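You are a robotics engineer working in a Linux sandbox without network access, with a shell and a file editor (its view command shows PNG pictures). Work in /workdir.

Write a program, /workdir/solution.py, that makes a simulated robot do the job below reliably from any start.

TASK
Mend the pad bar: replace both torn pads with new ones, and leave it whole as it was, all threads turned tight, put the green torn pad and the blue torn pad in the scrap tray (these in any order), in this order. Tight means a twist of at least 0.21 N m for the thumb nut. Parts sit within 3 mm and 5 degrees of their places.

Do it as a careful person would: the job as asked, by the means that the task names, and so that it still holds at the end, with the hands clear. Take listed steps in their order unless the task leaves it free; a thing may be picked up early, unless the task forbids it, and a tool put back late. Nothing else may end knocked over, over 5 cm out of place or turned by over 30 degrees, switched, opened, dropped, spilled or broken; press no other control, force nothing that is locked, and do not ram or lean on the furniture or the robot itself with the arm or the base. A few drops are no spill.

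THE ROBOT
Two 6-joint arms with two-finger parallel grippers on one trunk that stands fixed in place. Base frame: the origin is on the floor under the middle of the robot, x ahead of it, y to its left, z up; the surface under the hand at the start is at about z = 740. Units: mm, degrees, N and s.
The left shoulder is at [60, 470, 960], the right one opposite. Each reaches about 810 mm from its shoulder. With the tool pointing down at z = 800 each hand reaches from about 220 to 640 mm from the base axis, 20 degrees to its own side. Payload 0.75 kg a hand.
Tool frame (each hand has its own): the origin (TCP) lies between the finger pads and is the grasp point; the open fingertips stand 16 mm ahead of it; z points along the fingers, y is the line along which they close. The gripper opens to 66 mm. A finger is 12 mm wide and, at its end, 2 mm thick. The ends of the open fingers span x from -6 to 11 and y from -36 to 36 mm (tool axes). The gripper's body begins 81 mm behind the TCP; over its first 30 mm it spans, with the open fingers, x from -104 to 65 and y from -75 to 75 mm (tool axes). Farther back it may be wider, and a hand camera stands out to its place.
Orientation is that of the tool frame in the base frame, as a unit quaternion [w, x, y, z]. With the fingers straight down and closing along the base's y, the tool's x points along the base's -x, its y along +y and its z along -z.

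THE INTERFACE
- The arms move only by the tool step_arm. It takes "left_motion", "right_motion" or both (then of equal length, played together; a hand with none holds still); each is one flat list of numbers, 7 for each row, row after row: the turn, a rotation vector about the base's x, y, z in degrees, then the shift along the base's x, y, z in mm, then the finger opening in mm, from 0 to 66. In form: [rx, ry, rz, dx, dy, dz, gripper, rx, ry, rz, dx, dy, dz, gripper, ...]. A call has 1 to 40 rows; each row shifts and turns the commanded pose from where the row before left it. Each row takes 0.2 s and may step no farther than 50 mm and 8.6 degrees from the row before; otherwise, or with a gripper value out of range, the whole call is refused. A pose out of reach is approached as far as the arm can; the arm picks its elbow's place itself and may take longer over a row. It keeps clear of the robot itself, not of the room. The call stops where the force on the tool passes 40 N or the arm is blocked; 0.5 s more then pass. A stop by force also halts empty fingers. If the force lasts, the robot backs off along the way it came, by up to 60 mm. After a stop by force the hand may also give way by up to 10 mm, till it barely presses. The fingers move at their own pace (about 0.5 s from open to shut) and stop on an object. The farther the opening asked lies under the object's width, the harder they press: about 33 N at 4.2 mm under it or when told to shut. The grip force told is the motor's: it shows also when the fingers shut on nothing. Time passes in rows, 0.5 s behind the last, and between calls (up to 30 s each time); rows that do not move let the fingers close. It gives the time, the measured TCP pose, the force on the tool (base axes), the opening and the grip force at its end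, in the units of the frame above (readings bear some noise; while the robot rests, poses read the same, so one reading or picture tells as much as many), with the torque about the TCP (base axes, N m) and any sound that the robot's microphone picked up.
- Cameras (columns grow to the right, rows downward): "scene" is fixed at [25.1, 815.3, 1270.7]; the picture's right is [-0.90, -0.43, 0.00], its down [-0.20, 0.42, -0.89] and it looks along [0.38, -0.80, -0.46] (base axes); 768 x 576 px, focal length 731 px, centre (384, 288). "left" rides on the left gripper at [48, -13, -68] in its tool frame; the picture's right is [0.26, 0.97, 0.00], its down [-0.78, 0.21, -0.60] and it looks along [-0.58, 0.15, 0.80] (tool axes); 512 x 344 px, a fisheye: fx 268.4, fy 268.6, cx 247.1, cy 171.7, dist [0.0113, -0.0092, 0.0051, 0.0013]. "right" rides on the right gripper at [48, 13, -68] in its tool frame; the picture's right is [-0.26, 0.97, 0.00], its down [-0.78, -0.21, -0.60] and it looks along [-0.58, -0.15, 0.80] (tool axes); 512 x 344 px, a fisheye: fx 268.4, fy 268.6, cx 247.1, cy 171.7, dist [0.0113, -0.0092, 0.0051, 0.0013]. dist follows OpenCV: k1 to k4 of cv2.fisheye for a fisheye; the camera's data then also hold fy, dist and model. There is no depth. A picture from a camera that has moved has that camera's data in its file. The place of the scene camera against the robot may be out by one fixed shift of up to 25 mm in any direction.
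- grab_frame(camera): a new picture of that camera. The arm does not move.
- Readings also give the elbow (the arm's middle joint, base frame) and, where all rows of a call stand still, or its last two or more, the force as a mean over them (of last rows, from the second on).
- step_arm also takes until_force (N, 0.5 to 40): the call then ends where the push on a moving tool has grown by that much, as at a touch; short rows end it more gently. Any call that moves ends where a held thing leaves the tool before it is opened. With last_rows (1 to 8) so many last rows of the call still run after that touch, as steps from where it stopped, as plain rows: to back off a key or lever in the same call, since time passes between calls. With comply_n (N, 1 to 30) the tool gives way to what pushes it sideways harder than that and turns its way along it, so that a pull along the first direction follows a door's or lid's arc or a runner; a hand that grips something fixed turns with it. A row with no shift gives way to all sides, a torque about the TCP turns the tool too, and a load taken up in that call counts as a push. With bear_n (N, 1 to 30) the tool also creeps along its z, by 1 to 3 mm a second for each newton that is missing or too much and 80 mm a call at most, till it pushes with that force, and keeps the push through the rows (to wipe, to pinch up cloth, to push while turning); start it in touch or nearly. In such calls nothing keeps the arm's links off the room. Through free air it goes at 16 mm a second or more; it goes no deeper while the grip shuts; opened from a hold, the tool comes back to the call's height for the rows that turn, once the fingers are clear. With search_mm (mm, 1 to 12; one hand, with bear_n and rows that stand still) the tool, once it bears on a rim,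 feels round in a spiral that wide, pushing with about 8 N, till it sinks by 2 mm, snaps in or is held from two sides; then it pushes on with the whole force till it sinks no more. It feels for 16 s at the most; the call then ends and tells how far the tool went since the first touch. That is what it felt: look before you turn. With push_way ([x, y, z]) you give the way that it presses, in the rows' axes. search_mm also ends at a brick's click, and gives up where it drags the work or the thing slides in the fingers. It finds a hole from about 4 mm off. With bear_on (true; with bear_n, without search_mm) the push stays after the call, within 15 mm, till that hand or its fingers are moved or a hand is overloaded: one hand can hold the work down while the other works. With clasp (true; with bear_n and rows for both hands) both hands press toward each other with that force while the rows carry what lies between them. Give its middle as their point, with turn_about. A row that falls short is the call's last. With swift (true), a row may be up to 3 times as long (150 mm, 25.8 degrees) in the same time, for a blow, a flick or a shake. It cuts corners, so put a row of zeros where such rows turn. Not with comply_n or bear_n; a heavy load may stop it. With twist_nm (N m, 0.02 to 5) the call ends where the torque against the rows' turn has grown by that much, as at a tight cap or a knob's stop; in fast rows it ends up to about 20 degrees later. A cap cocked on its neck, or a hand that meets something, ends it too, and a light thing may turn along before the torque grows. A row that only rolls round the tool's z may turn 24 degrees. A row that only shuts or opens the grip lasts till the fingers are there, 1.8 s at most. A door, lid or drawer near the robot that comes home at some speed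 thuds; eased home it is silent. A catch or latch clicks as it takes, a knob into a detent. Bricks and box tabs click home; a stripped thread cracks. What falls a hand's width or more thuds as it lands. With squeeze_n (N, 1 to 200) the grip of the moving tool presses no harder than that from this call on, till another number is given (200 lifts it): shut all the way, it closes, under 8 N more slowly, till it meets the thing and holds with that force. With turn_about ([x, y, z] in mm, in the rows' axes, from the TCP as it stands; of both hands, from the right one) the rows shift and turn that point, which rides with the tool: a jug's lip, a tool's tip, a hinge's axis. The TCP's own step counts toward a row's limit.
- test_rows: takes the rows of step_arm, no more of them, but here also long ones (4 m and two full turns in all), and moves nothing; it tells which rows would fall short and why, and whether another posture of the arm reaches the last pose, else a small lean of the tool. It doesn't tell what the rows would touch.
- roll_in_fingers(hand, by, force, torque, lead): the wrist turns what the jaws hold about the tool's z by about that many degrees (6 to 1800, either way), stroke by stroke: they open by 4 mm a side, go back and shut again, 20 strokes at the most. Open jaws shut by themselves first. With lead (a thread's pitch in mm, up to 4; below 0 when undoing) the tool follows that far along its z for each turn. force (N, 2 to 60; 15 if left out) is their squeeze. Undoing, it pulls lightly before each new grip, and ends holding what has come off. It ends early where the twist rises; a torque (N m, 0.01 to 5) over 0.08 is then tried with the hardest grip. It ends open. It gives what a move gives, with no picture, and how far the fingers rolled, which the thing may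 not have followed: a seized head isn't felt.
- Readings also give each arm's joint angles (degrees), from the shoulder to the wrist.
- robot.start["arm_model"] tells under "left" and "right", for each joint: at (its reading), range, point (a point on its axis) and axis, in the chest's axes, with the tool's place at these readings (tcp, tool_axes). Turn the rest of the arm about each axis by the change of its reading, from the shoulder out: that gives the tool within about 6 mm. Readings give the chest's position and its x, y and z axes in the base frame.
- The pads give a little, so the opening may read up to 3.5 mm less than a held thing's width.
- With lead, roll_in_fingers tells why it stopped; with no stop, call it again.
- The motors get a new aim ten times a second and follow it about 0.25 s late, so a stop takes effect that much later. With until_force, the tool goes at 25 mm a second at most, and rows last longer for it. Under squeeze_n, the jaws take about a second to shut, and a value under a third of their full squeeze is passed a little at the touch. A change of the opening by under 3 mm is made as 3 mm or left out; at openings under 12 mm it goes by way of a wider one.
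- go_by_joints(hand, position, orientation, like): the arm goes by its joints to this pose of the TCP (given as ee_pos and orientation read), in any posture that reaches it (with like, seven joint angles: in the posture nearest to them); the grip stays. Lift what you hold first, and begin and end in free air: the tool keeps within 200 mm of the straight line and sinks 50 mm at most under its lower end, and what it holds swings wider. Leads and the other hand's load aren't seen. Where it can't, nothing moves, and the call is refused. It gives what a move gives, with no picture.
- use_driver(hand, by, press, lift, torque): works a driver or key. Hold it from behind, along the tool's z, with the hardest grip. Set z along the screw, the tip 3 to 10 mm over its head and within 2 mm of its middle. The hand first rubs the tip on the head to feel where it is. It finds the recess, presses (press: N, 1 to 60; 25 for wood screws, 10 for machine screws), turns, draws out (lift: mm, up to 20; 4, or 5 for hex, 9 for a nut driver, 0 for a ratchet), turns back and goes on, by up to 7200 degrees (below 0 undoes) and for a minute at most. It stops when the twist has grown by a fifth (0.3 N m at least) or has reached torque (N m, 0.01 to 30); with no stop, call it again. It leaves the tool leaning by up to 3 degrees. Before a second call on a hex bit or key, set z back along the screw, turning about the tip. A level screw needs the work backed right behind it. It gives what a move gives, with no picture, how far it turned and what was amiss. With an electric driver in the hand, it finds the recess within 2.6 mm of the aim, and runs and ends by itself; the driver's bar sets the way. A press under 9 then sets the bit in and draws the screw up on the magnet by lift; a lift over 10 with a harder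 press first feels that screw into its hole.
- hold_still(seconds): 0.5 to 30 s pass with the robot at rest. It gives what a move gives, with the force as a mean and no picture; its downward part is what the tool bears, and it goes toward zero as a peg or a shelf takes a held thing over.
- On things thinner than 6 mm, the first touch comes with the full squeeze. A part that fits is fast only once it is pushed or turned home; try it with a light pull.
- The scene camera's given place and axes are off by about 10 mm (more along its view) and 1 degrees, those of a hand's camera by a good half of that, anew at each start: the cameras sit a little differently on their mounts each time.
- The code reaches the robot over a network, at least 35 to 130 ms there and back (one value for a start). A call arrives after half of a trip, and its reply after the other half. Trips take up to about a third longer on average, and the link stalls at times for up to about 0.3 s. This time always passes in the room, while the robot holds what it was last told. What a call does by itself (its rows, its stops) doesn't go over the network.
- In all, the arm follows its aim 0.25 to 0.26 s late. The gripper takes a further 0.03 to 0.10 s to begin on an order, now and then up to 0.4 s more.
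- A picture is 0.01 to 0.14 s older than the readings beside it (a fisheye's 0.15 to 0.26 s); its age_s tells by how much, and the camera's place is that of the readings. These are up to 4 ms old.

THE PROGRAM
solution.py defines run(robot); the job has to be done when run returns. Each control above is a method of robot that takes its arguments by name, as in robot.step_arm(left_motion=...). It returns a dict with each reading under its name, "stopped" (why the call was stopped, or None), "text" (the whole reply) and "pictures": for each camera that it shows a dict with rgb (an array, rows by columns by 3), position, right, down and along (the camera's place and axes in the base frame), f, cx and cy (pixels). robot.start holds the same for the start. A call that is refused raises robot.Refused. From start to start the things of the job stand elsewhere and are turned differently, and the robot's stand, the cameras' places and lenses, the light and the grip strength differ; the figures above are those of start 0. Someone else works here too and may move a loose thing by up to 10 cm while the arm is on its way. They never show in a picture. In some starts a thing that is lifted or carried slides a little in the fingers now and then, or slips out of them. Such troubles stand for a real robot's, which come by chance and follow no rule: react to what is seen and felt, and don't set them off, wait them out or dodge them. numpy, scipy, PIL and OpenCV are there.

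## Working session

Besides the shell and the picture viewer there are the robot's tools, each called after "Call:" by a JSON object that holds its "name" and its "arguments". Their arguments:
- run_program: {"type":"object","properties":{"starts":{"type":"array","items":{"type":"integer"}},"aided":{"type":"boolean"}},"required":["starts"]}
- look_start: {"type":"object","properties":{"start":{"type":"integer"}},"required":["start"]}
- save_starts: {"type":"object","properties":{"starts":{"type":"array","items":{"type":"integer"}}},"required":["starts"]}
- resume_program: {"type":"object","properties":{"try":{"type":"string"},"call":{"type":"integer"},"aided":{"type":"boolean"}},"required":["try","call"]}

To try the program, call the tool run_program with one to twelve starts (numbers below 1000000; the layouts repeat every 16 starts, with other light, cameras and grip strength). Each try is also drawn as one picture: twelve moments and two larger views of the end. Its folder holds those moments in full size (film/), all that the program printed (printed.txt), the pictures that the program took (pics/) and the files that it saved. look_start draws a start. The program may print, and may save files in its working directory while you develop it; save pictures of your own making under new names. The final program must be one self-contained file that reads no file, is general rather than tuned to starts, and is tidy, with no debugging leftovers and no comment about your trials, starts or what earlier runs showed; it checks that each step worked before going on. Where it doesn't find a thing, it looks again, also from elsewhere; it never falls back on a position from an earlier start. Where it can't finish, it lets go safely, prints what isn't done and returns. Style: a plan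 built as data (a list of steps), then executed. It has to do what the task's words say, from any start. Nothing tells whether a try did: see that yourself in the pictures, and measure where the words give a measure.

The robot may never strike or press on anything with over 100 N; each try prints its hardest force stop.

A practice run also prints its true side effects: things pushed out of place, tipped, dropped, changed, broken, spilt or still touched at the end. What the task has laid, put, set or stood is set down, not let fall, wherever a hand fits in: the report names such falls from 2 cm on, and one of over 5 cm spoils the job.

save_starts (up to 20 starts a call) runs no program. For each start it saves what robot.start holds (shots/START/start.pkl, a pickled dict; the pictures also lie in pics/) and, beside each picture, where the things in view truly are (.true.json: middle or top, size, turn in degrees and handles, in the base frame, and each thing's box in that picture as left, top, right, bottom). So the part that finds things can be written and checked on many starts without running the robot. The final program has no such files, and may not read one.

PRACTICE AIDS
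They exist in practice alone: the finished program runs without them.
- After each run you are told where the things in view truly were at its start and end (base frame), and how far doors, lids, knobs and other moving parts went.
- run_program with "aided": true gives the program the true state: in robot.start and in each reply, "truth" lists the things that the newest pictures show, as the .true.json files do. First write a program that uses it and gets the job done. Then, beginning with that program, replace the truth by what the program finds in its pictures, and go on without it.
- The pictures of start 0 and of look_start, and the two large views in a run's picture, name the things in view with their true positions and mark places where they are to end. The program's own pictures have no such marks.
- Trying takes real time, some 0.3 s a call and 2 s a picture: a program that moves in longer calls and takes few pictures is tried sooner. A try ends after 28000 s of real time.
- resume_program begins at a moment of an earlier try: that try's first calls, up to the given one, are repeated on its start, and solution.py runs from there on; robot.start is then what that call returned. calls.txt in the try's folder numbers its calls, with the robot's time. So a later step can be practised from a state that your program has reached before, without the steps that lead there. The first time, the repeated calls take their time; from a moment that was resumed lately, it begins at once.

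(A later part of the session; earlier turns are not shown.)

Call:
{"name": "run_program", "arguments": {"starts": [12,9], "aided": true}}

```text
start 12: the program ran to its end; ended at 136 s after 81 calls; force stops 0; side effects: none; picture: runs/016_start12/film.png
truly, at the start (base frame, mm): silicone pad middle [255.0, 72.0, 763.0], turned -86.0 degrees; silicone pad middle [385.0, 232.0, 783.0], turned -90.0 degrees; silicone pad middle [385.0, 168.0, 783.0], turned -90.0 degrees; silicone pad middle [354.0, -103.0, 763.0], turned -65.0 degrees; clamp plate middle [385.0, 200.0, 776.0], turned -90.0 degrees; steel spacer middle [385.0, 342.0, 792.0], turned -90.0 degrees; steel spacer middle [385.0, 58.0, 792.0], turned -90.0 degrees; thumb nut middle [385.0, 342.0, 813.0], turned -90.0 degrees; thumb nut middle [385.0, 58.0, 813.0], turned -90.0 degrees; torn pad middle [385.0, 296.0, 783.0], turned -90.0 degrees; torn pad middle [385.0, 104.0, 783.0], turned -90.0 degrees; scrap tray top [460.0, -125.0, 744.0], turned -90.0 degrees; pad bar leaflet middle [654.0, 307.0, 873.0], turned -74.0 degrees; scrap tray middle [460.0, -125.0, 755.0], turned -90.0 degrees
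truly, at the end (base frame, mm): silicone pad middle [255.0, 72.0, 763.0], turned -86.0 degrees; silicone pad middle [385.0, 232.0, 783.0], turned -90.0 degrees; silicone pad middle [385.0, 168.0, 783.0], turned -90.0 degrees; silicone pad middle [354.0, -103.0, 763.0], turned -65.0 degrees; clamp plate middle [385.0, 200.0, 776.0], turned -90.0 degrees; steel spacer middle [385.0, 342.0, 792.0], turned -90.0 degrees; steel spacer middle [385.0, 58.0, 792.0], turned -90.0 degrees; thumb nut middle [385.0, 342.0, 813.0], turned -90.0 degrees; thumb nut middle [385.0, 58.0, 813.0], turned -90.0 degrees; torn pad middle [385.0, 296.0, 783.0], turned -90.0 degrees; torn pad middle [385.0, 104.0, 783.0], turned -90.0 degrees; scrap tray top [460.0, -125.0, 744.0], turned -90.0 degrees; pad bar leaflet middle [654.0, 307.0, 873.0], turned -74.0 degrees; scrap tray middle [460.0, -125.0, 755.0], turned -90.0 degrees
(300, 300, 900) span 326 [0.61 0.99 2.28]
   [ 0.95 -0.73  0.27] [ 1.14 -0.04  0.3 ] [ 0.04 -0.84 -0.31] down [-0.27  0.67  0.51]
   [-0.57 -1.28 -0.5 ] [-0.15  0.6  -0.01] [-0.73 -0.39  0.88] down [ 1.54 -0.99  0.42]
   [ 0.24 -0.04  0.13] [0.27 0.85 0.51] [ 0.68  0.76 -0.21] down [ 1.77  0.17 -0.09]
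(400, 100, 900) span 522 [ 0.6 -3.8 -2.1]
   [-0.2  -2.55  0.7 ] [ 0.01 -1.16  1.9 ] [-0.29 -1.86  0.99] down [-0.68  0.43 -0.7 ]
   [-0.2  -0.57  0.29] [-0.2  -0.07  0.79] [ 1.1  -1.07  1.39] down [-1.39  0.92 -1.7 ]
   [0.88 1.85 1.6 ] [-0.61  0.34  1.5 ] [-0.12 -0.46  1.91] down [-0.33  0.36 -1.78]
(440, 20, 860) span 596 [ 0.41 -0.18 -7.69]
   [ 1.21 -1.84  3.39] [ 0.8  -0.32  2.5 ] [ 0.42 -2.04  1.59] down [-0.69 -0.63 -0.59]
   [-0.73 -0.53  0.2 ] [-0.4  -0.15 -1.41] [ 1.08 -1.63  1.  ] down [-2.31  1.25 -6.11]
   [-0.8   0.87 -0.41] [-1.43 -0.4  -0.58] [-0.11 -1.22  2.79] down [ 1.8  -0.54  4.19]
(515, 40, 880) span 596 [-0.93  2.06  4.69]
   [2.78 0.2  6.39] [-0.05 -0.46 -2.7 ] [-0.91  1.01 -2.81] down [ 0.77 -0.87  4.5 ]
   [-0.3  -1.82  4.4 ] [ 1.41 -0.44  0.51] [-1.1   0.57 -3.39] down [-0.18  0.35 -1.4 ]
   [ 0.68 -0.87 -0.4 ] [-0.31 -0.38  2.2 ] [-0.83  0.85 -2.71] down [0.86 0.86 0.91]
(300, 500, 860) span 262 [-8.69 -2.69 -5.39]
   [-5.8  -1.21 -4.3 ] [-3.01 -1.01 -3.67] [-2.1 -0.1 -2.5] down [-0.19  0.18  0.11]
   [-0.84 -0.34 -0.7 ] [-1.25  0.07 -0.88] [-0.23  0.27 -0.61] down [ 0.33  0.67 -0.57]
   [0.32 1.61 0.93] [-0.34  0.03 -0.4 ] [-0.37  1.21  1.51] down [-0.25 -1.66 -0.71]
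[[ 0.03 -0.6  -0.25 -0.06  0.09  0.14]
 [ 0.    0.02  0.13 -0.    0.05  0.  ]
 [ 0.14  0.6   0.73  0.19  0.15  0.28]]

start 9: the program ran to its end; ended at 127 s after 81 calls; force stops 0; side effects: none; picture: runs/016_start9/film.png
truly, at the start (base frame, mm): silicone pad middle [284.0, -153.0, 763.0], turned -48.0 degrees; silicone pad middle [385.0, 82.0, 783.0], turned -90.0 degrees; silicone pad middle [385.0, 18.0, 783.0], turned -90.0 degrees; silicone pad middle [512.0, -85.0, 763.0], turned -109.0 degrees; clamp plate middle [385.0, 50.0, 776.0], turned -90.0 degrees; steel spacer middle [385.0, 192.0, 792.0], turned -90.0 degrees; steel spacer middle [385.0, -92.0, 792.0], turned -90.0 degrees; thumb nut middle [385.0, 192.0, 813.0], turned -90.0 degrees; thumb nut middle [385.0, -92.0, 813.0], turned -90.0 degrees; torn pad middle [385.0, 146.0, 783.0], turned -90.0 degrees; torn pad middle [385.0, -46.0, 783.0], turned -90.0 degrees; scrap tray top [460.0, -275.0, 744.0], turned -90.0 degrees; scrap tray middle [460.0, -275.0, 755.0], turned -90.0 degrees; pad bar leaflet middle [663.0, 50.0, 873.0], turned -91.0 degrees
truly, at the end (base frame, mm): silicone pad middle [284.0, -153.0, 763.0], turned -48.0 degrees; silicone pad middle [385.0, 82.0, 783.0], turned -90.0 degrees; silicone pad middle [385.0, 18.0, 783.0], turned -90.0 degrees; silicone pad middle [512.0, -85.0, 763.0], turned -109.0 degrees; clamp plate middle [385.0, 50.0, 776.0], turned -90.0 degrees; steel spacer middle [385.0, 192.0, 792.0], turned -90.0 degrees; steel spacer middle [385.0, -92.0, 792.0], turned -90.0 degrees; thumb nut middle [385.0, 192.0, 813.0], turned -90.0 degrees; thumb nut middle [385.0, -92.0, 813.0], turned -90.0 degrees; torn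 pad middle [385.0, 146.0, 783.0], turned -90.0 degrees; torn pad middle [385.0, -46.0, 783.0], turned -90.0 degrees; scrap tray top [460.0, -275.0, 744.0], turned -90.0 degrees; scrap tray middle [460.0, -275.0, 755.0], turned -90.0 degrees
(300, 300, 900) span 326 [-0.01  1.7  -2.5 ]
   [ 1.32 -1.22  1.4 ] [-0.58 -1.03  0.29] [-0.09 -0.33  0.29] down [-0.28 -0.23  0.41]
   [ 0.53 -0.38 -0.08] [-0.06  0.4  -0.62] [-0.36 -0.71 -0.01] down [0.26 0.8  0.3 ]
   [0.03 0.46 0.52] [ 0.07 -0.43  0.2 ] [-0.15 -0.31 -0.18] down [ 0.15 -0.42  0.02]
(400, 100, 900) span 522 [ 0.49 -1.7  -1.31]
   [-0.2  -0.17  2.  ] [-0.    0.64  1.2 ] [0.68 0.37 1.61] down [ 0.42  0.13 -0.2 ]
   [-0.39 -0.99 -0.51] [ 0.    0.23 -0.61] [-0.   -0.37  0.89] down [1.59 0.33 0.1 ]
   [ 0.48 -0.16  1.3 ] [-0.03  0.35 -2.2 ] [ 0.07 -0.06 -0.49] down [-0.13  0.33 -0.6 ]
(440, 20, 860) span 596 [-1.47  0.09 -3.5 ]
   [ 1.7  -1.73  5.09] [0.51 1.17 0.1 ] [-0.3  -1.13  2.6 ] down [1.61 0.06 3.49]
   [-1.43  0.67 -1.6 ] [ 0.26 -0.32  0.11] [-0.72  0.66 -0.2 ] down [-1.22  0.55 -2.8 ]
   [-1.53  0.89 -3.6 ] [ 0.17  0.29 -0.  ] [-0.22  1.08 -1.3 ] down [ 1.17  0.19 -0.6 ]
(515, 40, 880) span 596 [-1.78  1.01  2.81]
   [ 1.44 -0.06 -1.2 ] [ 0.75 -0.77  1.3 ] [-0.55 -0.17 -0.  ] down [0.84 0.12 3.1 ]
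   [ 0.92 -0.54  1.8 ] [ 0.7  -0.84  2.3 ] [ 1.2  -0.33  2.31] down [-0.81  0.78 -2.49]
   [-1.15  1.46 -2.59] [-1.43  0.34 -1.7 ] [-0.12  0.43 -0.91] down [-0.14 -0.15 -1.7 ]
(300, 500, 860) span 262 [ 3.48  1.77 -1.28]
   [4.1  1.58 2.5 ] [1.59 0.2  1.32] [0.59 0.2  0.23] down [1.19 1.08 1.01]
   [1.13 0.17 1.33] [0.44 0.36 0.43] [0.33 0.37 0.32] down [-0.16  0.28 -0.06]
   [-0.27  1.03 -0.09] [-0.35 -0.07  0.38] [-0.25  0.42 -0.01] down [-0.07 -1.27  0.01]
[[-0.61 -0.01 -0.06  0.06 -0.15 -0.68]
 [ 0.    0.17  0.08  0.    0.03  0.  ]
 [ 0.33  0.68  0.48  0.21  0.11  0.35]]
```

```bash
cd /workdir; ls; ls dev; wc -l dev/*.py; cat dev/mk.sh
```

```text
dev
pics
runs
shots
solution.py
start0
an1.py
an2.py
an3.py
an4.py
ba.py
bar0.py
bar1.py
devlib.py
exp1.py
exp2.py
exp3.py
exp4.py
exp5.py
exp6.py
exp7.py
exp8.py
exp9.py
fing1.py
fing2.py
kin0.py
m1.py
m2.py
mk.sh
mounts.pkl
off.py
old
p1_core.py
p2_arm.py
p3_model.py
poses.pkl
sheet.py
vis0.py
z1.py
   19 dev/an1.py
   10 dev/an2.py
   20 dev/an3.py
   17 dev/an4.py
   34 dev/ba.py
   36 dev/bar0.py
   23 dev/bar1.py
   23 dev/devlib.py
   39 dev/exp1.py
   18 dev/exp2.py
   22 dev/exp3.py
   32 dev/exp4.py
   20 dev/exp5.py
   55 dev/exp6.py
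   12 dev/exp7.py
   16 dev/exp8.py
   15 dev/exp9.py
   39 dev/fing1.py
   66 dev/fing2.py
   36 dev/kin0.py
    9 dev/m1.py
   18 dev/m2.py
   13 dev/off.py
  377 dev/p1_core.py
  291 dev/p2_arm.py
  109 dev/p3_model.py
   10 dev/sheet.py
  129 dev/vis0.py
   10 dev/z1.py
 1518 total
#!/bin/bash
cd /workdir; cat dev/p1_core.py dev/p2_arm.py dev/p3_model.py dev/devlib.py dev/$1 > solution.py
```

```bash
cd /workdir/dev; cat p1_core.py
```

```text
from dataclasses import dataclass
from itertools import product

import cv2
import numpy as np
from numpy.linalg import inv, norm
from scipy.spatial import ConvexHull
from scipy.spatial.transform import Rotation

# ---------------------------------------------------------------- rigid motions (mm, degrees)

X, Y, Z = np.eye(3)
DOWN = np.diag([-1.0, 1.0, -1.0])


class Trouble(Exception):
    """A step did not work."""


def rot(vector):
    return cv2.Rodrigues(np.radians(np.asarray(vector, float)))[0]


def rotvec(R):
    return Rotation.from_matrix(R).as_rotvec(degrees=True)


def pose(R=np.eye(3), p=(0, 0, 0)):
    T = np.eye(4)
    T[:3, :3], T[:3, 3] = R, p
    return T


def shift(x=0.0, y=0.0, z=0.0):
    return pose(p=(x, y, z))


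def apply(T, points):
    return np.asarray(points, float) @ T[:3, :3].T + T[:3, 3]


def yawed(angle):
    return pose(rot(Z * angle))


def twist(x, pivot):
    """The motion that turns by x[3:] about pivot and then shifts by x[:3]."""
    R = rot(x[3:])
    return pose(R, pivot + np.asarray(x[:3]) - R @ pivot)


def gap(A, B):
    """Shift and turn that lead from pose A to pose B."""
    return np.r_[B[:3, 3] - A[:3, 3], rotvec(B[:3, :3] @ A[:3, :3].T)]


def heading(v):
    return np.degrees(np.arctan2(v[1], v[0]))


def wrap(angle, period=360.0):
    return (angle + period / 2) % period - period / 2


def tilt(T):
    return np.degrees(np.arccos(np.clip(T[2, 2], -1, 1)))


# ---------------------------------------------------------------- pictures

# Middle and spread of (log red/green, log blue/green, log brightness), balanced on the table mat.
COLOURS = {
    "table": ((-.29, -.17, 0.0), (.07, .07, .35)),
    "green": ((-.42, -1.0, -.15), (.16, .38, .6)),
    "red": ((.80, -.08, -.15), (.30, .13, .6)),
    "blue": ((-.40, .48, -.15), (.17, .17, .6)),
    "white": ((.02, -.04, .35), (.07, .07, .35)),
    "wood": ((.22, -.45, 0.0), (.09, .16, .55)),
    "yellow": ((.16, -1.15, .2), (.09, .40, .45)),
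    "black": ((-.02, .03, -1.1), (.11, .12, .5)),
    "metal": ((-.03, 0.0, .1), (.10, .07, .6)),
    "chrome": ((-.02, .01, -.4), (.08, .07, 1.1)),
}
COLOUR = {name: i for i, name in enumerate([*COLOURS, "any"])}
MAT_RGB = np.float32([110, 150, 125])


class View:
    """A picture with its camera's pose and, for each pixel, how well it suits each colour."""

    def __init__(self, picture, T=None):
        self.rgb = picture["rgb"]
        self.h, self.w = self.rgb.shape[:2]
        axes = np.array([picture["right"], picture["down"], picture["along"]]).T
        self.T = pose(axes, picture["position"]) if T is None else T
        self.dist = picture.get("dist")
        self.f = np.array([picture["f"], picture.get("fy", picture["f"])])
        self.c = np.array([picture["cx"], picture["cy"]])
        smooth = cv2.GaussianBlur(self.rgb.astype(np.float32), (0, 0), 0.7)
        a, b, _ = self.tints(smooth)
        mat = (a < -.12) & (a > -.55) & (b > -.38) & (b < .05) & (smooth[..., 1] > 50)
        self.img = smooth * MAT_RGB / (np.median(smooth[mat], 0) if mat.sum() > 500 else MAT_RGB)
        tints = self.tints(self.img)
        like = np.dstack([np.exp(-.5 * sum(((t - m) / s) ** 2 for t, m, s in zip(tints, *c)))
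                          for c in COLOURS.values()])
        self.like = np.dstack([like / (like + .25 * like.max(2, keepdims=True) + .003), np.full_like(a, .8)])
        self.clear = np.ones((self.h // 4, self.w // 4), bool)

    @staticmethod
    def tints(img):
        log = np.log(img + 10)
        return log[..., 0] - log[..., 1], log[..., 2] - log[..., 1], np.log((img.mean(2) + 10) / 138)

    def bend(self, angle):
        return np.polyval([*self.dist[::-1], 1], angle * angle)

    def pixel(self, points):
        p = (points - self.T[:3, 3]) @ self.T[:3, :3]
        if self.dist is None:
            return self.c + self.f * p[..., :2] / np.maximum(p[..., 2:], 1e-3)
        r = np.hypot(p[..., 0], p[..., 1]) + 1e-9
        angle = np.minimum(np.arctan2(r, p[..., 2]), 1.6)
        return self.c + self.f * p[..., :2] * (angle * self.bend(angle) / r)[..., None]

    def ray(self, pixels):
        m = (np.asarray(pixels, float) - self.c) / self.f
        r = norm(m, axis=-1) + 1e-9
        angle = np.arctan(r)
        if self.dist is not None:
            for _ in range(5):
                angle = r / self.bend(angle)
        d = np.concatenate([m * (np.sin(angle) / r)[..., None], np.cos(angle)[..., None]], -1)
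        return d @ self.T[:3, :3].T

    def at_height(self, pixels, z):
        d = self.ray(pixels)
        return self.T[:3, 3] + d * ((z - self.T[2, 3]) / np.minimum(d[..., 2], -1e-3))[..., None]

    def inside(self, u, margin=4):
        lit = norm((u - self.c) / self.f, axis=-1) < 1.08
        return lit & (u > margin).all(-1) & (u[..., 0] < self.w - 1 - margin) & (u[..., 1] < self.h - 1 - margin)

    def mask(self, bodies):
        """Marks the part of the picture that these bodies hide."""
        rows, columns = np.indices(self.clear.shape)
        hidden = cast(self, bodies, np.c_[columns.ravel(), rows.ravel()] * 4 + 1.5)[0] >= 0
        self.clear = cv2.dilate(hidden.reshape(rows.shape).astype(np.uint8), np.ones((3, 3))) == 0

    def shows(self, u):
        x, y = np.moveaxis((u / 4).astype(int), -1, 0)
        return self.inside(u) & self.clear[y.clip(0, self.h // 4 - 1), x.clip(0, self.w // 4 - 1)]

    def suits(self, u, colour):
        x, y = np.moveaxis(np.rint(u).astype(int), -1, 0)
        return self.like[y.clip(0, self.h - 1), x.clip(0, self.w - 1), colour]


class Solid:
    """A convex body of one colour, with upright bores (y, radius). Only a traced outline is sought in pictures."""

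    def __init__(self, points, colour=None, traced=True, bores=()):
        self.points, self.bores = np.asarray(points, float), bores
        self.colour = COLOUR.get(colour, -1)
        self.traced = traced and colour is not None
        hull = ConvexHull(self.points)
        self.planes, face = np.unique(hull.equations.round(6), axis=0, return_inverse=True)
        face = face.ravel()
        edges = np.array([(tri[k - 2], tri[k - 1], face[i], face[j])
                          for i, (tri, near) in enumerate(zip(hull.simplices, hull.neighbors))
                          for k, j in enumerate(near) if i < j and face[i] != face[j]])
        self.ends, self.faces = self.points[edges[:, :2]], edges[:, 2:]
        self.middle = self.points.mean(0)
        self.radius = norm(self.points - self.middle, axis=1).max()

    def hit(self, eye, rays):
        depth = np.full(len(rays), np.inf)
        m = self.middle - eye
        near = np.flatnonzero(m @ m - (rays @ m) ** 2 < self.radius ** 2)
        if len(near):
            slope = rays[near] @ self.planes[:, :3].T
            t = -(self.planes[:, :3] @ eye + self.planes[:, 3]) / np.where(slope == 0, 1e-12, slope)
            enter, leave = np.where(slope < 0, t, 0).max(1), np.where(slope >= 0, t, np.inf).min(1)
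            met = (enter < leave) & (leave > 0)
            for y, radius in self.bores:
                off = [norm((eye + rays[near] * end[:, None] - Y * y)[:, :2], axis=1) for end in (enter, leave)]
                met &= np.maximum(*off) > radius
            depth[near] = np.where(met, enter, np.inf)
        return depth

    def distance(self, points):
        return (points @ self.planes[:, :3].T + self.planes[:, 3]).max(1)

    def outline(self, eye, step):
        """Points on the outline, step radians apart, with their outward normals."""
        front = self.planes[:, :3] @ eye + self.planes[:, 3] > 0
        ends = self.ends[front[self.faces[:, 0]] != front[self.faces[:, 1]]]
        outward = ends.mean(1) - self.middle
        for (y, radius), z in product(self.bores, (self.points[:, 2].min(), self.points[:, 2].max())):
            rim = ring(radius, z, 36, (0, y))
            ends = np.vstack([ends, np.stack([rim, np.roll(rim, 1, 0)], 1)])
            outward = np.vstack([outward, (0, y, z) - rim])
        along, sight = ends[:, 1] - ends[:, 0], ends.mean(1) - eye
        normal = np.cross(sight, along)
        length = norm(normal, axis=1) / (sight ** 2).sum(1)
        normal *= (np.sign((normal * outward).sum(1)) / (norm(normal, axis=1) + 1e-12))[:, None]
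        run = np.r_[0, np.cumsum(length)]
        at = np.arange(step / 2, run[-1], step)
        i = np.searchsorted(run, at) - 1
        return ends[i, 0] + along[i] * ((at - run[i]) / length[i])[:, None], normal[i]


def grid(xs, ys, zs):
    return np.array(list(product(xs, ys, zs)), float)


def ring(radius, z, count, at=(0, 0)):
    a = np.arange(count) * 2 * np.pi / count
    return np.c_[at[0] + radius * np.cos(a), at[1] + radius * np.sin(a), np.full(count, z)]


def box(xs, ys, zs, colour=None, **options):
    return Solid(grid(xs, ys, zs), colour, **options)


def lathe(profile, colour=None, at=(0, 0), sides=24, **options):
    return Solid(np.vstack([ring(radius, z, sides, at) for radius, z in profile]), colour, **options)


def placed(solids, T):
    return [(solid, T) for solid in solids]


def cast(view, bodies, pixels):
    """Index of the body that each pixel shows (-1 for none) and its distance."""
    rays = view.ray(pixels)
    best, who = np.full(len(rays), np.inf), np.full(len(rays), -1)
    for i, (solid, T) in enumerate(bodies):
        depth = solid.hit((view.T[:3, 3] - T[:3, 3]) @ T[:3, :3], rays @ T[:3, :3])
        nearer = depth < best
        best[nearer], who[nearer] = depth[nearer], i
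    return who, best


def clearance(points, bodies, limit=40.0):
    """How near the points come to the bodies (at most limit)."""
    for solid, T in bodies:
        near = norm(points - apply(T, solid.middle), axis=1) < solid.radius + max(limit, 0)
        if near.any():
            limit = min(limit, solid.distance((points[near] - T[:3, 3]) @ T[:3, :3]).min())
    return limit


def visible_edges(view, bodies, others, step=4.0):
    """Outline points that should show, their normals in the picture and the colours inside and outside."""
    points, normals, owner = [], [], []
    for i, (solid, T) in enumerate(bodies):
        if solid.traced:
            p, n = solid.outline((view.T[:3, 3] - T[:3, 3]) @ T[:3, :3], step / view.f[0])
            points.append(apply(T, p))
            normals.append(n @ T[:3, :3].T)
            owner += [i] * len(p)
    points, normals, owner = np.vstack(points), np.vstack(normals), np.array(owner, int)
    u = view.pixel(points)
    shown = view.inside(u)
    points, normals, owner, u = points[shown], normals[shown], owner[shown], u[shown]
    tangent = view.pixel(points + 1e-3 * np.cross(normals, points - view.T[:3, 3])) - u
    n = tangent[:, ::-1] * (1, -1) / (norm(tangent, axis=1, keepdims=True) + 1e-12)
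    n *= np.sign(((view.pixel(points + .1 * normals) - u) * n).sum(1))[:, None]
    everything = bodies + others
    colours = np.array([solid.colour for solid, _ in everything] + [COLOUR["table"]])
    on, behind, beyond = cast(view, everything, np.vstack([u - .3 * n, u - 2 * n, u + 2 * n]))[0].reshape(3, -1)
    inner, outer = colours[owner], colours[beyond]
    keep = (on == owner) & (colours[behind] == inner) & (outer != inner) & (outer >= 0)
    return points[keep], n[keep], inner[keep], outer[keep]


def seek_edges(view, u, n, inner, outer, span):
    """Offsets along the normals to the best step from the inner to the outer colour, and which were found."""
    s = np.arange(-span - 3, span + 3.01, .5)
    line = u[:, None] + n[:, None] * s[:, None]
    across = (n[:, ::-1] * (-1, 1))[:, None]
    profile = sum(cv2.remap(view.img, (line + k * across).astype(np.float32), None, cv2.INTER_LINEAR,
                            borderMode=cv2.BORDER_REPLICATE) for k in (-1, 0, 1)) / 3
    slope = norm(profile[:, 2:] - profile[:, :-2], axis=2)[:, 4:-4]
    a, b = view.suits(line, inner[:, None]), view.suits(line, outer[:, None])
    match = a[:, 2:-10] * np.maximum(b[:, 10:-2], .35 * (1 - a[:, 10:-2]))
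    middle = slope[:, 1:-1]
    peak = (middle >= slope[:, :-2]) & (middle > slope[:, 2:]) & (middle > 4)
    score = peak * match * np.sqrt(np.minimum(middle, 25)) * np.exp(-.5 * (s[6:-6] / span) ** 2)
    i, j = np.arange(len(u)), score.argmax(1)
    before, top, after = slope[i, j], slope[i, j + 1], slope[i, j + 2]
    offset = s[6:-6][j] + .25 * (after - before) / np.maximum(2 * top - before - after, 1e-6)
    return offset, peak[i, j] & (match[i, j] > .12)


class Fit:
    """Moves a model, against a prior, until its edges lie on those in one or more pictures.

    edges(D) gives (view, points, normals, inner, outer) for each picture, for the model moved by D.
    The prior is six standard deviations, or a covariance, of shift and turn about pivot.
    """

    def __init__(self, edges, pivot, prior, spans):
        prior = np.asarray(prior, float)
        weight = inv(prior if prior.ndim == 2 else np.diag(prior ** 2))
        pivot = np.array(pivot, float)
        self.x, self.D, self.info = np.zeros(6), np.eye(4), np.zeros((6, 6))
        self.found, self.share = 0, 0.0
        for span in spans:
            matches, total = [], 0
            for view, points, n, inner, outer in edges(self.D):
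                total += len(points)
                if len(points):
                    u = view.pixel(points)
                    offset, ok = seek_edges(view, u, n, inner, outer, span)
                    matches.append((view, apply(inv(self.D), points[ok]), n[ok], ((u * n).sum(1) + offset)[ok]))
            if sum(len(m[1]) for m in matches) < 6:
                return

            def misses(x):
                D = twist(x, pivot)
                return np.concatenate([(v.pixel(apply(D, p)) * n).sum(1) - goal for v, p, n, goal in matches])

            for scale in np.geomspace(span, max(span / 6, .6), 6):
                r = misses(self.x)
                J = np.column_stack([(misses(self.x + e) - r) * 100 for e in np.eye(6) * .01])
                Jw = J.T / (1 + (r / scale) ** 2) ** 2 / max(scale, 1) ** 2
                self.info = Jw @ J
                self.x = self.x - np.linalg.solve(self.info + weight, Jw @ r + weight @ self.x)
            self.D = twist(self.x, pivot)
        self.found = int((abs(misses(self.x)) < 1.2).sum())
        self.share = self.found / total


def fit_bodies(view, bodies, others, pivot, prior, spans=(10, 5, 3)):
    def edges(D):
        return [(view, *visible_edges(view, [(solid, D @ T) for solid, T in bodies], others))]

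    return Fit(edges, pivot, prior, spans)




def layer(views, cells, z, colour):
    """For each picture, how well the cells at height z suit a colour, and whether it shows them."""
    points = np.dstack([cells, np.full(cells.shape[:2], z)])
    pixels = [view.pixel(points) for view in views]
    return (np.array([view.suits(u, COLOUR[colour]) for view, u in zip(views, pixels)]),
            np.array([view.shows(u) for view, u in zip(views, pixels)]))


def plane(low, high, step):
    return np.dstack(np.meshgrid(*(np.arange(a, b, step) for a, b in zip(low, high)), indexing="ij")).astype(float)


def search(views, marks, low, high, z, yaws, step, allowed=None):
    """The level pose between low and high at which groups of coloured marks suit the pictures best, and its score."""
    edge = int(max(norm(points[:, :2], axis=1).max() for _, points in marks) / step) + 2
    cells = plane(np.subtract(low, edge * step), np.add(high, edge * step), step)
    inner = cells[edge:-edge, edge:-edge]
    layers = {}
    for colour, points in marks:
        for height in set(points[:, 2]):
            like, shown = layer(views, cells, z + height, colour)
            layers[colour, height] = ((like * shown).sum(0) + .02) / (shown.sum(0) + .1)
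    usable = 1 if allowed is None else allowed(inner)
    best = (None, -1)
    for yaw in yaws:
        score = usable
        for colour, points in marks:
            steps = np.rint(apply(yawed(yaw), points)[:, :2] / step).astype(int) + edge
            score = score * sum(layers[colour, height][i:i + inner.shape[0], j:j + inner.shape[1]]
                                for (i, j), height in zip(steps, points[:, 2])) / len(points)
        score = cv2.GaussianBlur(score, (3, 3), 0) ** (1 / len(marks))
        if score.max() > best[1]:
            best = shift(*inner[np.unravel_index(score.argmax(), score.shape)], z) @ yawed(yaw), score.max()
    return best
```

```bash
cd /workdir/dev; cat p2_arm.py
```

```text
# ---------------------------------------------------------------- the arms

JOINTS = [0, 1, 3, 4, 5, 6]
STICK = np.array([.22, .66, .5, .2, .1, .3])  # how far friction lets each joint trail its command
SAG = np.array([0, .158, .072, 0, .043, 0])   # further trail for each mm that a degree of it lifts the hand
REACH = (225.0, 601.0)                        # of the wrist from the shoulder
HAND = 199.7                                  # from the wrist to the TCP
OPEN = 66.0
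# Three straight edges of the finger on the +y side, measured from its inner face.
FINGER_EDGES = np.array([[(-1.04, -.08, 16), (8.77, -.08, 16)], [(-23.2, 6.11, -45), (-1.04, -.08, 16)],
                         [(8.77, 1.92, 16), (16.98, 19.88, -25)]])
FINGER_HULLS = [
    [(9.2, -.3, 16.5), (-1.6, -.3, 16.5), (9.2, 2.5, 16.5), (-1.6, 2.5, 16.5), (-34, 8, -75), (18.5, 23, -30),
     (12, 8, -75), (-20, 40, -75)],
    grid((0, 25), (13, 45), (-75, -31))]
FINGERS = {side: [Solid(np.array(h) * (1, side, 1)) for h in FINGER_HULLS] for side in (1, -1)}
FINGER_POINTS = np.vstack([np.linspace(a, b, 12) for a, b in (
    ((8.8, 0, 16), (14, 6, -45)), ((-1, 0, 16), (-23, 6, -45)), ((4, 2, 16), (0, 28, -45)),
    ((8.8, 2, 16), (21, 28, -45)), ((-1, 2, 16), (-23, 28, -45)))] + [grid((10, 23), (30, 45), [-33])])
BODY_POINTS = np.vstack([grid(np.linspace(-104, 65, 9), np.linspace(-75, 75, 7), [-81]),
                         grid((-135, 70), (-75, 0, 75), (-105, -150)), grid((38, 50, 62), (-25, 0, 25), [-60])])


def hand_points(T, opening):
    fingers = [(FINGER_POINTS + Y * opening / 2) * (1, side, 1) for side in (1, -1)]
    return apply(T, np.vstack(fingers + [BODY_POINTS]))


class Arm:
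    """One arm: its kinematics, what the camera has taught about its errors, and moves that allow for friction.

    Poses passed in and out are true poses of the fingers, not those that the motors read.
    """

    def __init__(self, robot, side):
        self.robot, self.side = robot, side
        start = robot.start
        model, chest = start["arm_model"][side], np.round(start["chest position"])
        self.q0 = np.array(model["at"])[JOINTS]
        self.limits = np.array(model["range"])[JOINTS]
        self.points = np.array(model["point"])[JOINTS] + chest
        self.axes = np.array(model["axis"])[JOINTS]
        self.axes /= norm(self.axes, axis=1, keepdims=True)
        self.home = pose(Rotation.from_matrix(np.array(model["tool_axes"]).T).as_matrix(), model["tcp"] + chest)
        self.outward = np.sign(self.points[1, 1])
        # Errors: six joint zeros, the fingers' frame on the wrist (6), droop with reach (2), the stand (3).
        self.errors = np.zeros(17)
        self.doubt = np.diag(np.array([3, 1.5, 1.8, 3, 3, 2.5, .8, .6, 1.2, .3, .3, .5, .15, .2, 20, 20, 2]) ** 2)
        self.read(start)
        self.q_seen = self.q
        self.mount = inv(self.forward(self.q)) @ View(start["pictures"][side]).T
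        self.command = pose(DOWN, self.forward(self.q)[:3, 3] + (1, 0, 8))
        self.lag = np.c_[np.zeros(6), SAG, STICK]
        self.lag_doubt = np.array([np.diag([.25, .3 * sag + .001, .3 * stick]) ** 2 for sag, stick in zip(SAG, STICK)])
        self.opening = OPEN
        self.rested = True
        self.load, self.hold = None, None  # the thing in the fingers and its pose in them

    # ---- kinematics

    def forward(self, q, jacobian=False):
        T, axes, points = np.eye(4), [], []
        for axis, point, turn in zip(self.axes, self.points, q - self.q0):
            axes.append(T[:3, :3] @ axis)
            points.append(apply(T, point))
            R = rot(axis * turn)
            T = T @ pose(R, point - R @ point)
        T = T @ self.home
        if not jacobian:
            return T
        return T, np.vstack([np.radians(np.cross(axes, T[:3, 3] - points)).T, np.transpose(axes)])

    def true_pose(self, q, errors=None):
        e = self.errors if errors is None else errors
        reach = norm(self.forward(q)[:2, 3] - self.points[1, :2]) / 100 - 4.5
        q = q + e[:6] + np.r_[0, e[12:14] * reach, 0, 0, 0]
        return shift(*e[14:]) @ self.forward(q) @ pose(rot(e[9:12]), e[6:9])

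    def solve(self, T, q, model=None):
        """Joint readings near q that put the fingers at T, or None."""
        scale = np.array([1, 1, 1, 3, 3, 3])
        for _ in range(30):
            miss = gap((model or self.true_pose)(q), T) * scale
            if abs(miss).max() < .01:
                return q
            J = self.forward(q + (0 if model else self.errors[:6]), True)[1] * scale[:, None]
            step = np.linalg.solve(J.T @ J + 1e-3 * np.eye(6), J.T @ miss)
            q = q + step * min(1, 20 / abs(step).max())
        return None

    @property
    def shoulder(self):
        return self.points[1] + self.errors[14:]

    def span(self, T):
        """From the shoulder to the wrist."""
        return T[:3, 3] - HAND * T[:3, 2] - self.shoulder

    def reaches(self, T):
        span = self.span(T)
        return norm(span[:2]) > REACH[0] and norm(span) < REACH[1]

    def posture(self, T):
        """Joint readings for T that keep away from the limits, or None."""
        if not self.reaches(T):
            return None
        swing = -heading(self.span(T))
        q = self.solve(T, np.array([swing, 25, 75, 0, 75, swing + heading(T[:3, 1]) - 90]))
        if q is None:
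            return None
        q[5] = wrap(q[5])
        free = (q > self.limits[:, 0] + 4).all() and (q < self.limits[:, 1] - 4).all()
        return q if free and q[4] > 15 else None

    def within_reach(self, T):
        """T, moved level toward the shoulder or away from it as far as needed."""
        span = self.span(T)
        far = norm(span[:2])
        fit = np.clip(far, REACH[0] + 1, np.sqrt((REACH[1] - 1) ** 2 - span[2] ** 2))
        return shift(*span[:2] * (fit / far - 1)) @ T

    @property
    def T(self):
        return self.true_pose(self.q)

    @property
    def p(self):
        return self.T[:3, 3]

    def read(self, reply):
        q = np.array(reply[self.side + "_joint angles"])[JOINTS]
        T, J = self.forward(q, True)
        J, miss = J[:3] / .04, (reply[self.side + "_ee_pos"] - T[:3, 3]) / .04
        self.q = q + np.linalg.solve(J.T @ J + np.eye(6) / .03 ** 2, J.T @ miss)
        self.width = reply[self.side + "_width"]
        self.force = np.array(reply[self.side + "_force"])
        self.torque = np.dot(reply[self.side + "_moment"], -T[:3, 2])

    # ---- camera and calibration

    def look(self):
        if not self.rested:
            self.rest()
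        view = View(self.robot.grab_frame(camera=self.side)["pictures"][self.side], self.T @ self.mount)
        view.mask(self.bodies())
        return view

    def fingers(self):
        T = self.T
        return [b for side in (1, -1) for b in placed(FINGERS[side], T @ shift(y=side * self.width / 2))]

    def bodies(self):
        return self.fingers() + (self.load.bodies(self.T @ self.hold) if self.load else [])

    def calibrate_camera(self):
        """Finds how the camera sits against the fingers, from their edges at several openings."""
        shots = []
        for opening in (20, 42, OPEN):
            self.grip(opening)
            view = self.look()
            view.T = self.mount
            shots.append((view, self.width))
        t = np.linspace(.12, .9, 12)[:, None]

        def edges(D):
            for (view, width), side in product(shots, (1, -1)):
                for a, b in (FINGER_EDGES + Y * width / 2) * (1, side, 1):
                    points = apply(D, a + (b - a) * t)
                    along = side * (view.pixel(points + 1e-3 * (b - a)) - view.pixel(points))
                    n = along[:, ::-1] * (1, -1) / norm(along, axis=1, keepdims=True)
                    yield view, points, n, np.full(len(t), COLOUR["black"]), np.full(len(t), COLOUR["table"])

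        fit = Fit(edges, self.mount[:3, 3], [6, 6, 6, .5, .5, .5], (40, 30, 20, 10, 5, 3, 3))
        if fit.share > .6:
            self.mount = inv(fit.D) @ self.mount
        return fit.share > .6

    def realign(self, D):
        """Takes it that all that was reckoned so far truly lies moved by the level motion D."""
        self.errors[14:16] += (apply(D, self.shoulder) - self.shoulder)[:2]
        self.errors[0] -= heading(D[:3, 0])

    def localise(self, view, landmarks, others, spans):
        """Refines the arm's errors from a picture of landmarks; gives how far that moved the hand, or None."""
        travel = min(abs(self.q - self.q_seen).max(), 60) / 60
        self.doubt = self.doubt + np.diag(np.r_[[.04, .04, .06, .08, .08, .08], [.15] * 3, [0] * 8] ** 2) * travel
        self.q_seen, T = self.q, self.T
        H = np.column_stack([gap(T, self.true_pose(self.q, self.errors + e)) * 100 for e in np.eye(17) * .01])
        spread = H @ self.doubt @ H.T
        loose = 2 * spread + np.diag(np.array([1.5, 1.5, 1.5, .6, .6, .6]) ** 2)
        fit = fit_bodies(view, landmarks, others, T[:3, 3], loose, spans)
        if fit.found < 40 or fit.share < .45:
            return None
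        noise = inv(fit.info * .3 + inv(loose) * .01) + np.diag(np.array([.15, .15, .2, .08, .08, .08]) ** 2)
        seen = -np.linalg.solve(fit.info + inv(loose) * .01, (fit.info + inv(loose)) @ fit.x)
        gain = self.doubt @ H.T @ inv(spread + noise)
        self.errors = self.errors + gain @ seen
        self.doubt = self.doubt - gain @ H @ self.doubt
        view.T = self.T @ self.mount
        return norm(self.p - T[:3, 3])

    # ---- motion

    def causes(self, q, way):
        """What each joint's lag behind its command goes with: a constant, its lever and the way it moves."""
        return np.c_[np.ones(6), self.forward(q, True)[1][2], way]

    def aim(self, q, way=np.zeros(6)):
        return self.forward(q + (self.lag * self.causes(q, way)).sum(1))

    def send(self, commands, opening=None, **options):
        """Plays commanded poses, a row or more each."""
        self.opening, self.rested = self.opening if opening is None else opening, False
        rows, last = [], self.command
        for T in commands:
            step = gap(last, T)
            spin = norm(np.cross(step[3:], last[:3, 2])) + norm(step[:3]) < 1e-3
            n = int(max(norm(step[:3]) / 45, norm(step[3:]) / (23.9 if spin else 8.4))) + 1
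            rows += [[*step[3:] / n, *step[:3] / n, self.opening]] * n
            last = T
        for i in range(0, len(rows), 40):
            reply = self.robot.step_arm(**{self.side + "_motion": np.ravel(rows[i:i + 40]).tolist()}, **options)
            self.read(reply)
            if reply["stopped"]:
                self.command = self.forward(self.q)
                raise Trouble(f"the {self.side} arm was {reply['stopped']}")
        self.command = last

    def rest(self):
        """Sets the command where no joint is urged either way, so that the arm neither creeps nor presses."""
        self.send([self.aim(self.q)])
        self.rested = True

    def grip(self, opening):
        self.send([self.aim(self.q)] + [self.aim(self.q)] * 2, opening)

    def follow(self, postures, free=True, **options):
        """Goes through the postures, one to a row. In free air it learns from where it comes to rest."""
        commands, last, way, run = [], self.q.copy(), np.zeros(6), np.zeros(6)
        for q in postures:
            step = (q - last) * (abs(q - last) > .06)
            run = run * (step * way >= 0) + abs(step)
            way, last = np.where(step == 0, way, np.sign(step)), last + step
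            commands.append(self.aim(q, way))
        self.send(commands, **options)
        if free:
            causes, short = self.causes(q, way), np.clip(q - self.q, -1, 1)
            for j in np.flatnonzero(run > .3):
                self.lag_doubt[j, 0, 0] += .06 ** 2
                spread = self.lag_doubt[j] @ causes[j]
                gain = spread / (causes[j] @ spread + .11 ** 2)
                self.lag[j] += gain * short[j]
                self.lag_doubt[j] -= np.outer(gain, spread)

    def postures(self, poses):
        path = [self.q]
        for T in poses:
            q = self.solve(T, path[-1])
            if q is None or (q < self.limits[:, 0]).any() or (q > self.limits[:, 1]).any():
                raise Trouble(f"the {self.side} arm cannot reach {T[:3, 3].round()}")
            path.append(q)
        return path[1:]

    def line(self, T, pace):
        start = self.T
        step = gap(start, T)
        n = int(max(norm(step[:3]) / pace, norm(step[3:]) / 7.5)) + 1
        return self.postures([twist(step * k / n, start[:3, 3]) @ start for k in range(1, n + 1)])

    def move(self, T, pace=15.0, **options):
        """Goes straight to T, pace mm to a row."""
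        self.follow(self.line(T, pace), **options)

    def approach(self, T, within=1.0, tries=3, pace=8.0):
        """Comes down on T with a run-up for every joint, which is the only way they stop where they should."""
        for _ in range(tries):
            path = self.line(shift(z=6) @ T, pace)
            goal = self.solve(T, path[-1])
            run = goal - path[-1]
            run = np.where(run < -.01, -1, 1) * np.maximum(abs(run), .4)
            self.follow(path[:-1] + [goal - run * k for k in (1, 1, .75, .5, .25, 0)])
            miss = gap(self.T, T)
            if norm(miss[:3] * (1, 1, .5)) < within and norm(miss[3:]) < .7 * within:
                return

    def roll(self, by):
        """Turns the last joint alone; above 0 is anticlockwise from above."""
        n = int(abs(by) / 23) + 1
        self.send([self.command @ yawed(-by * k / n) for k in range(1, n + 1)])
```

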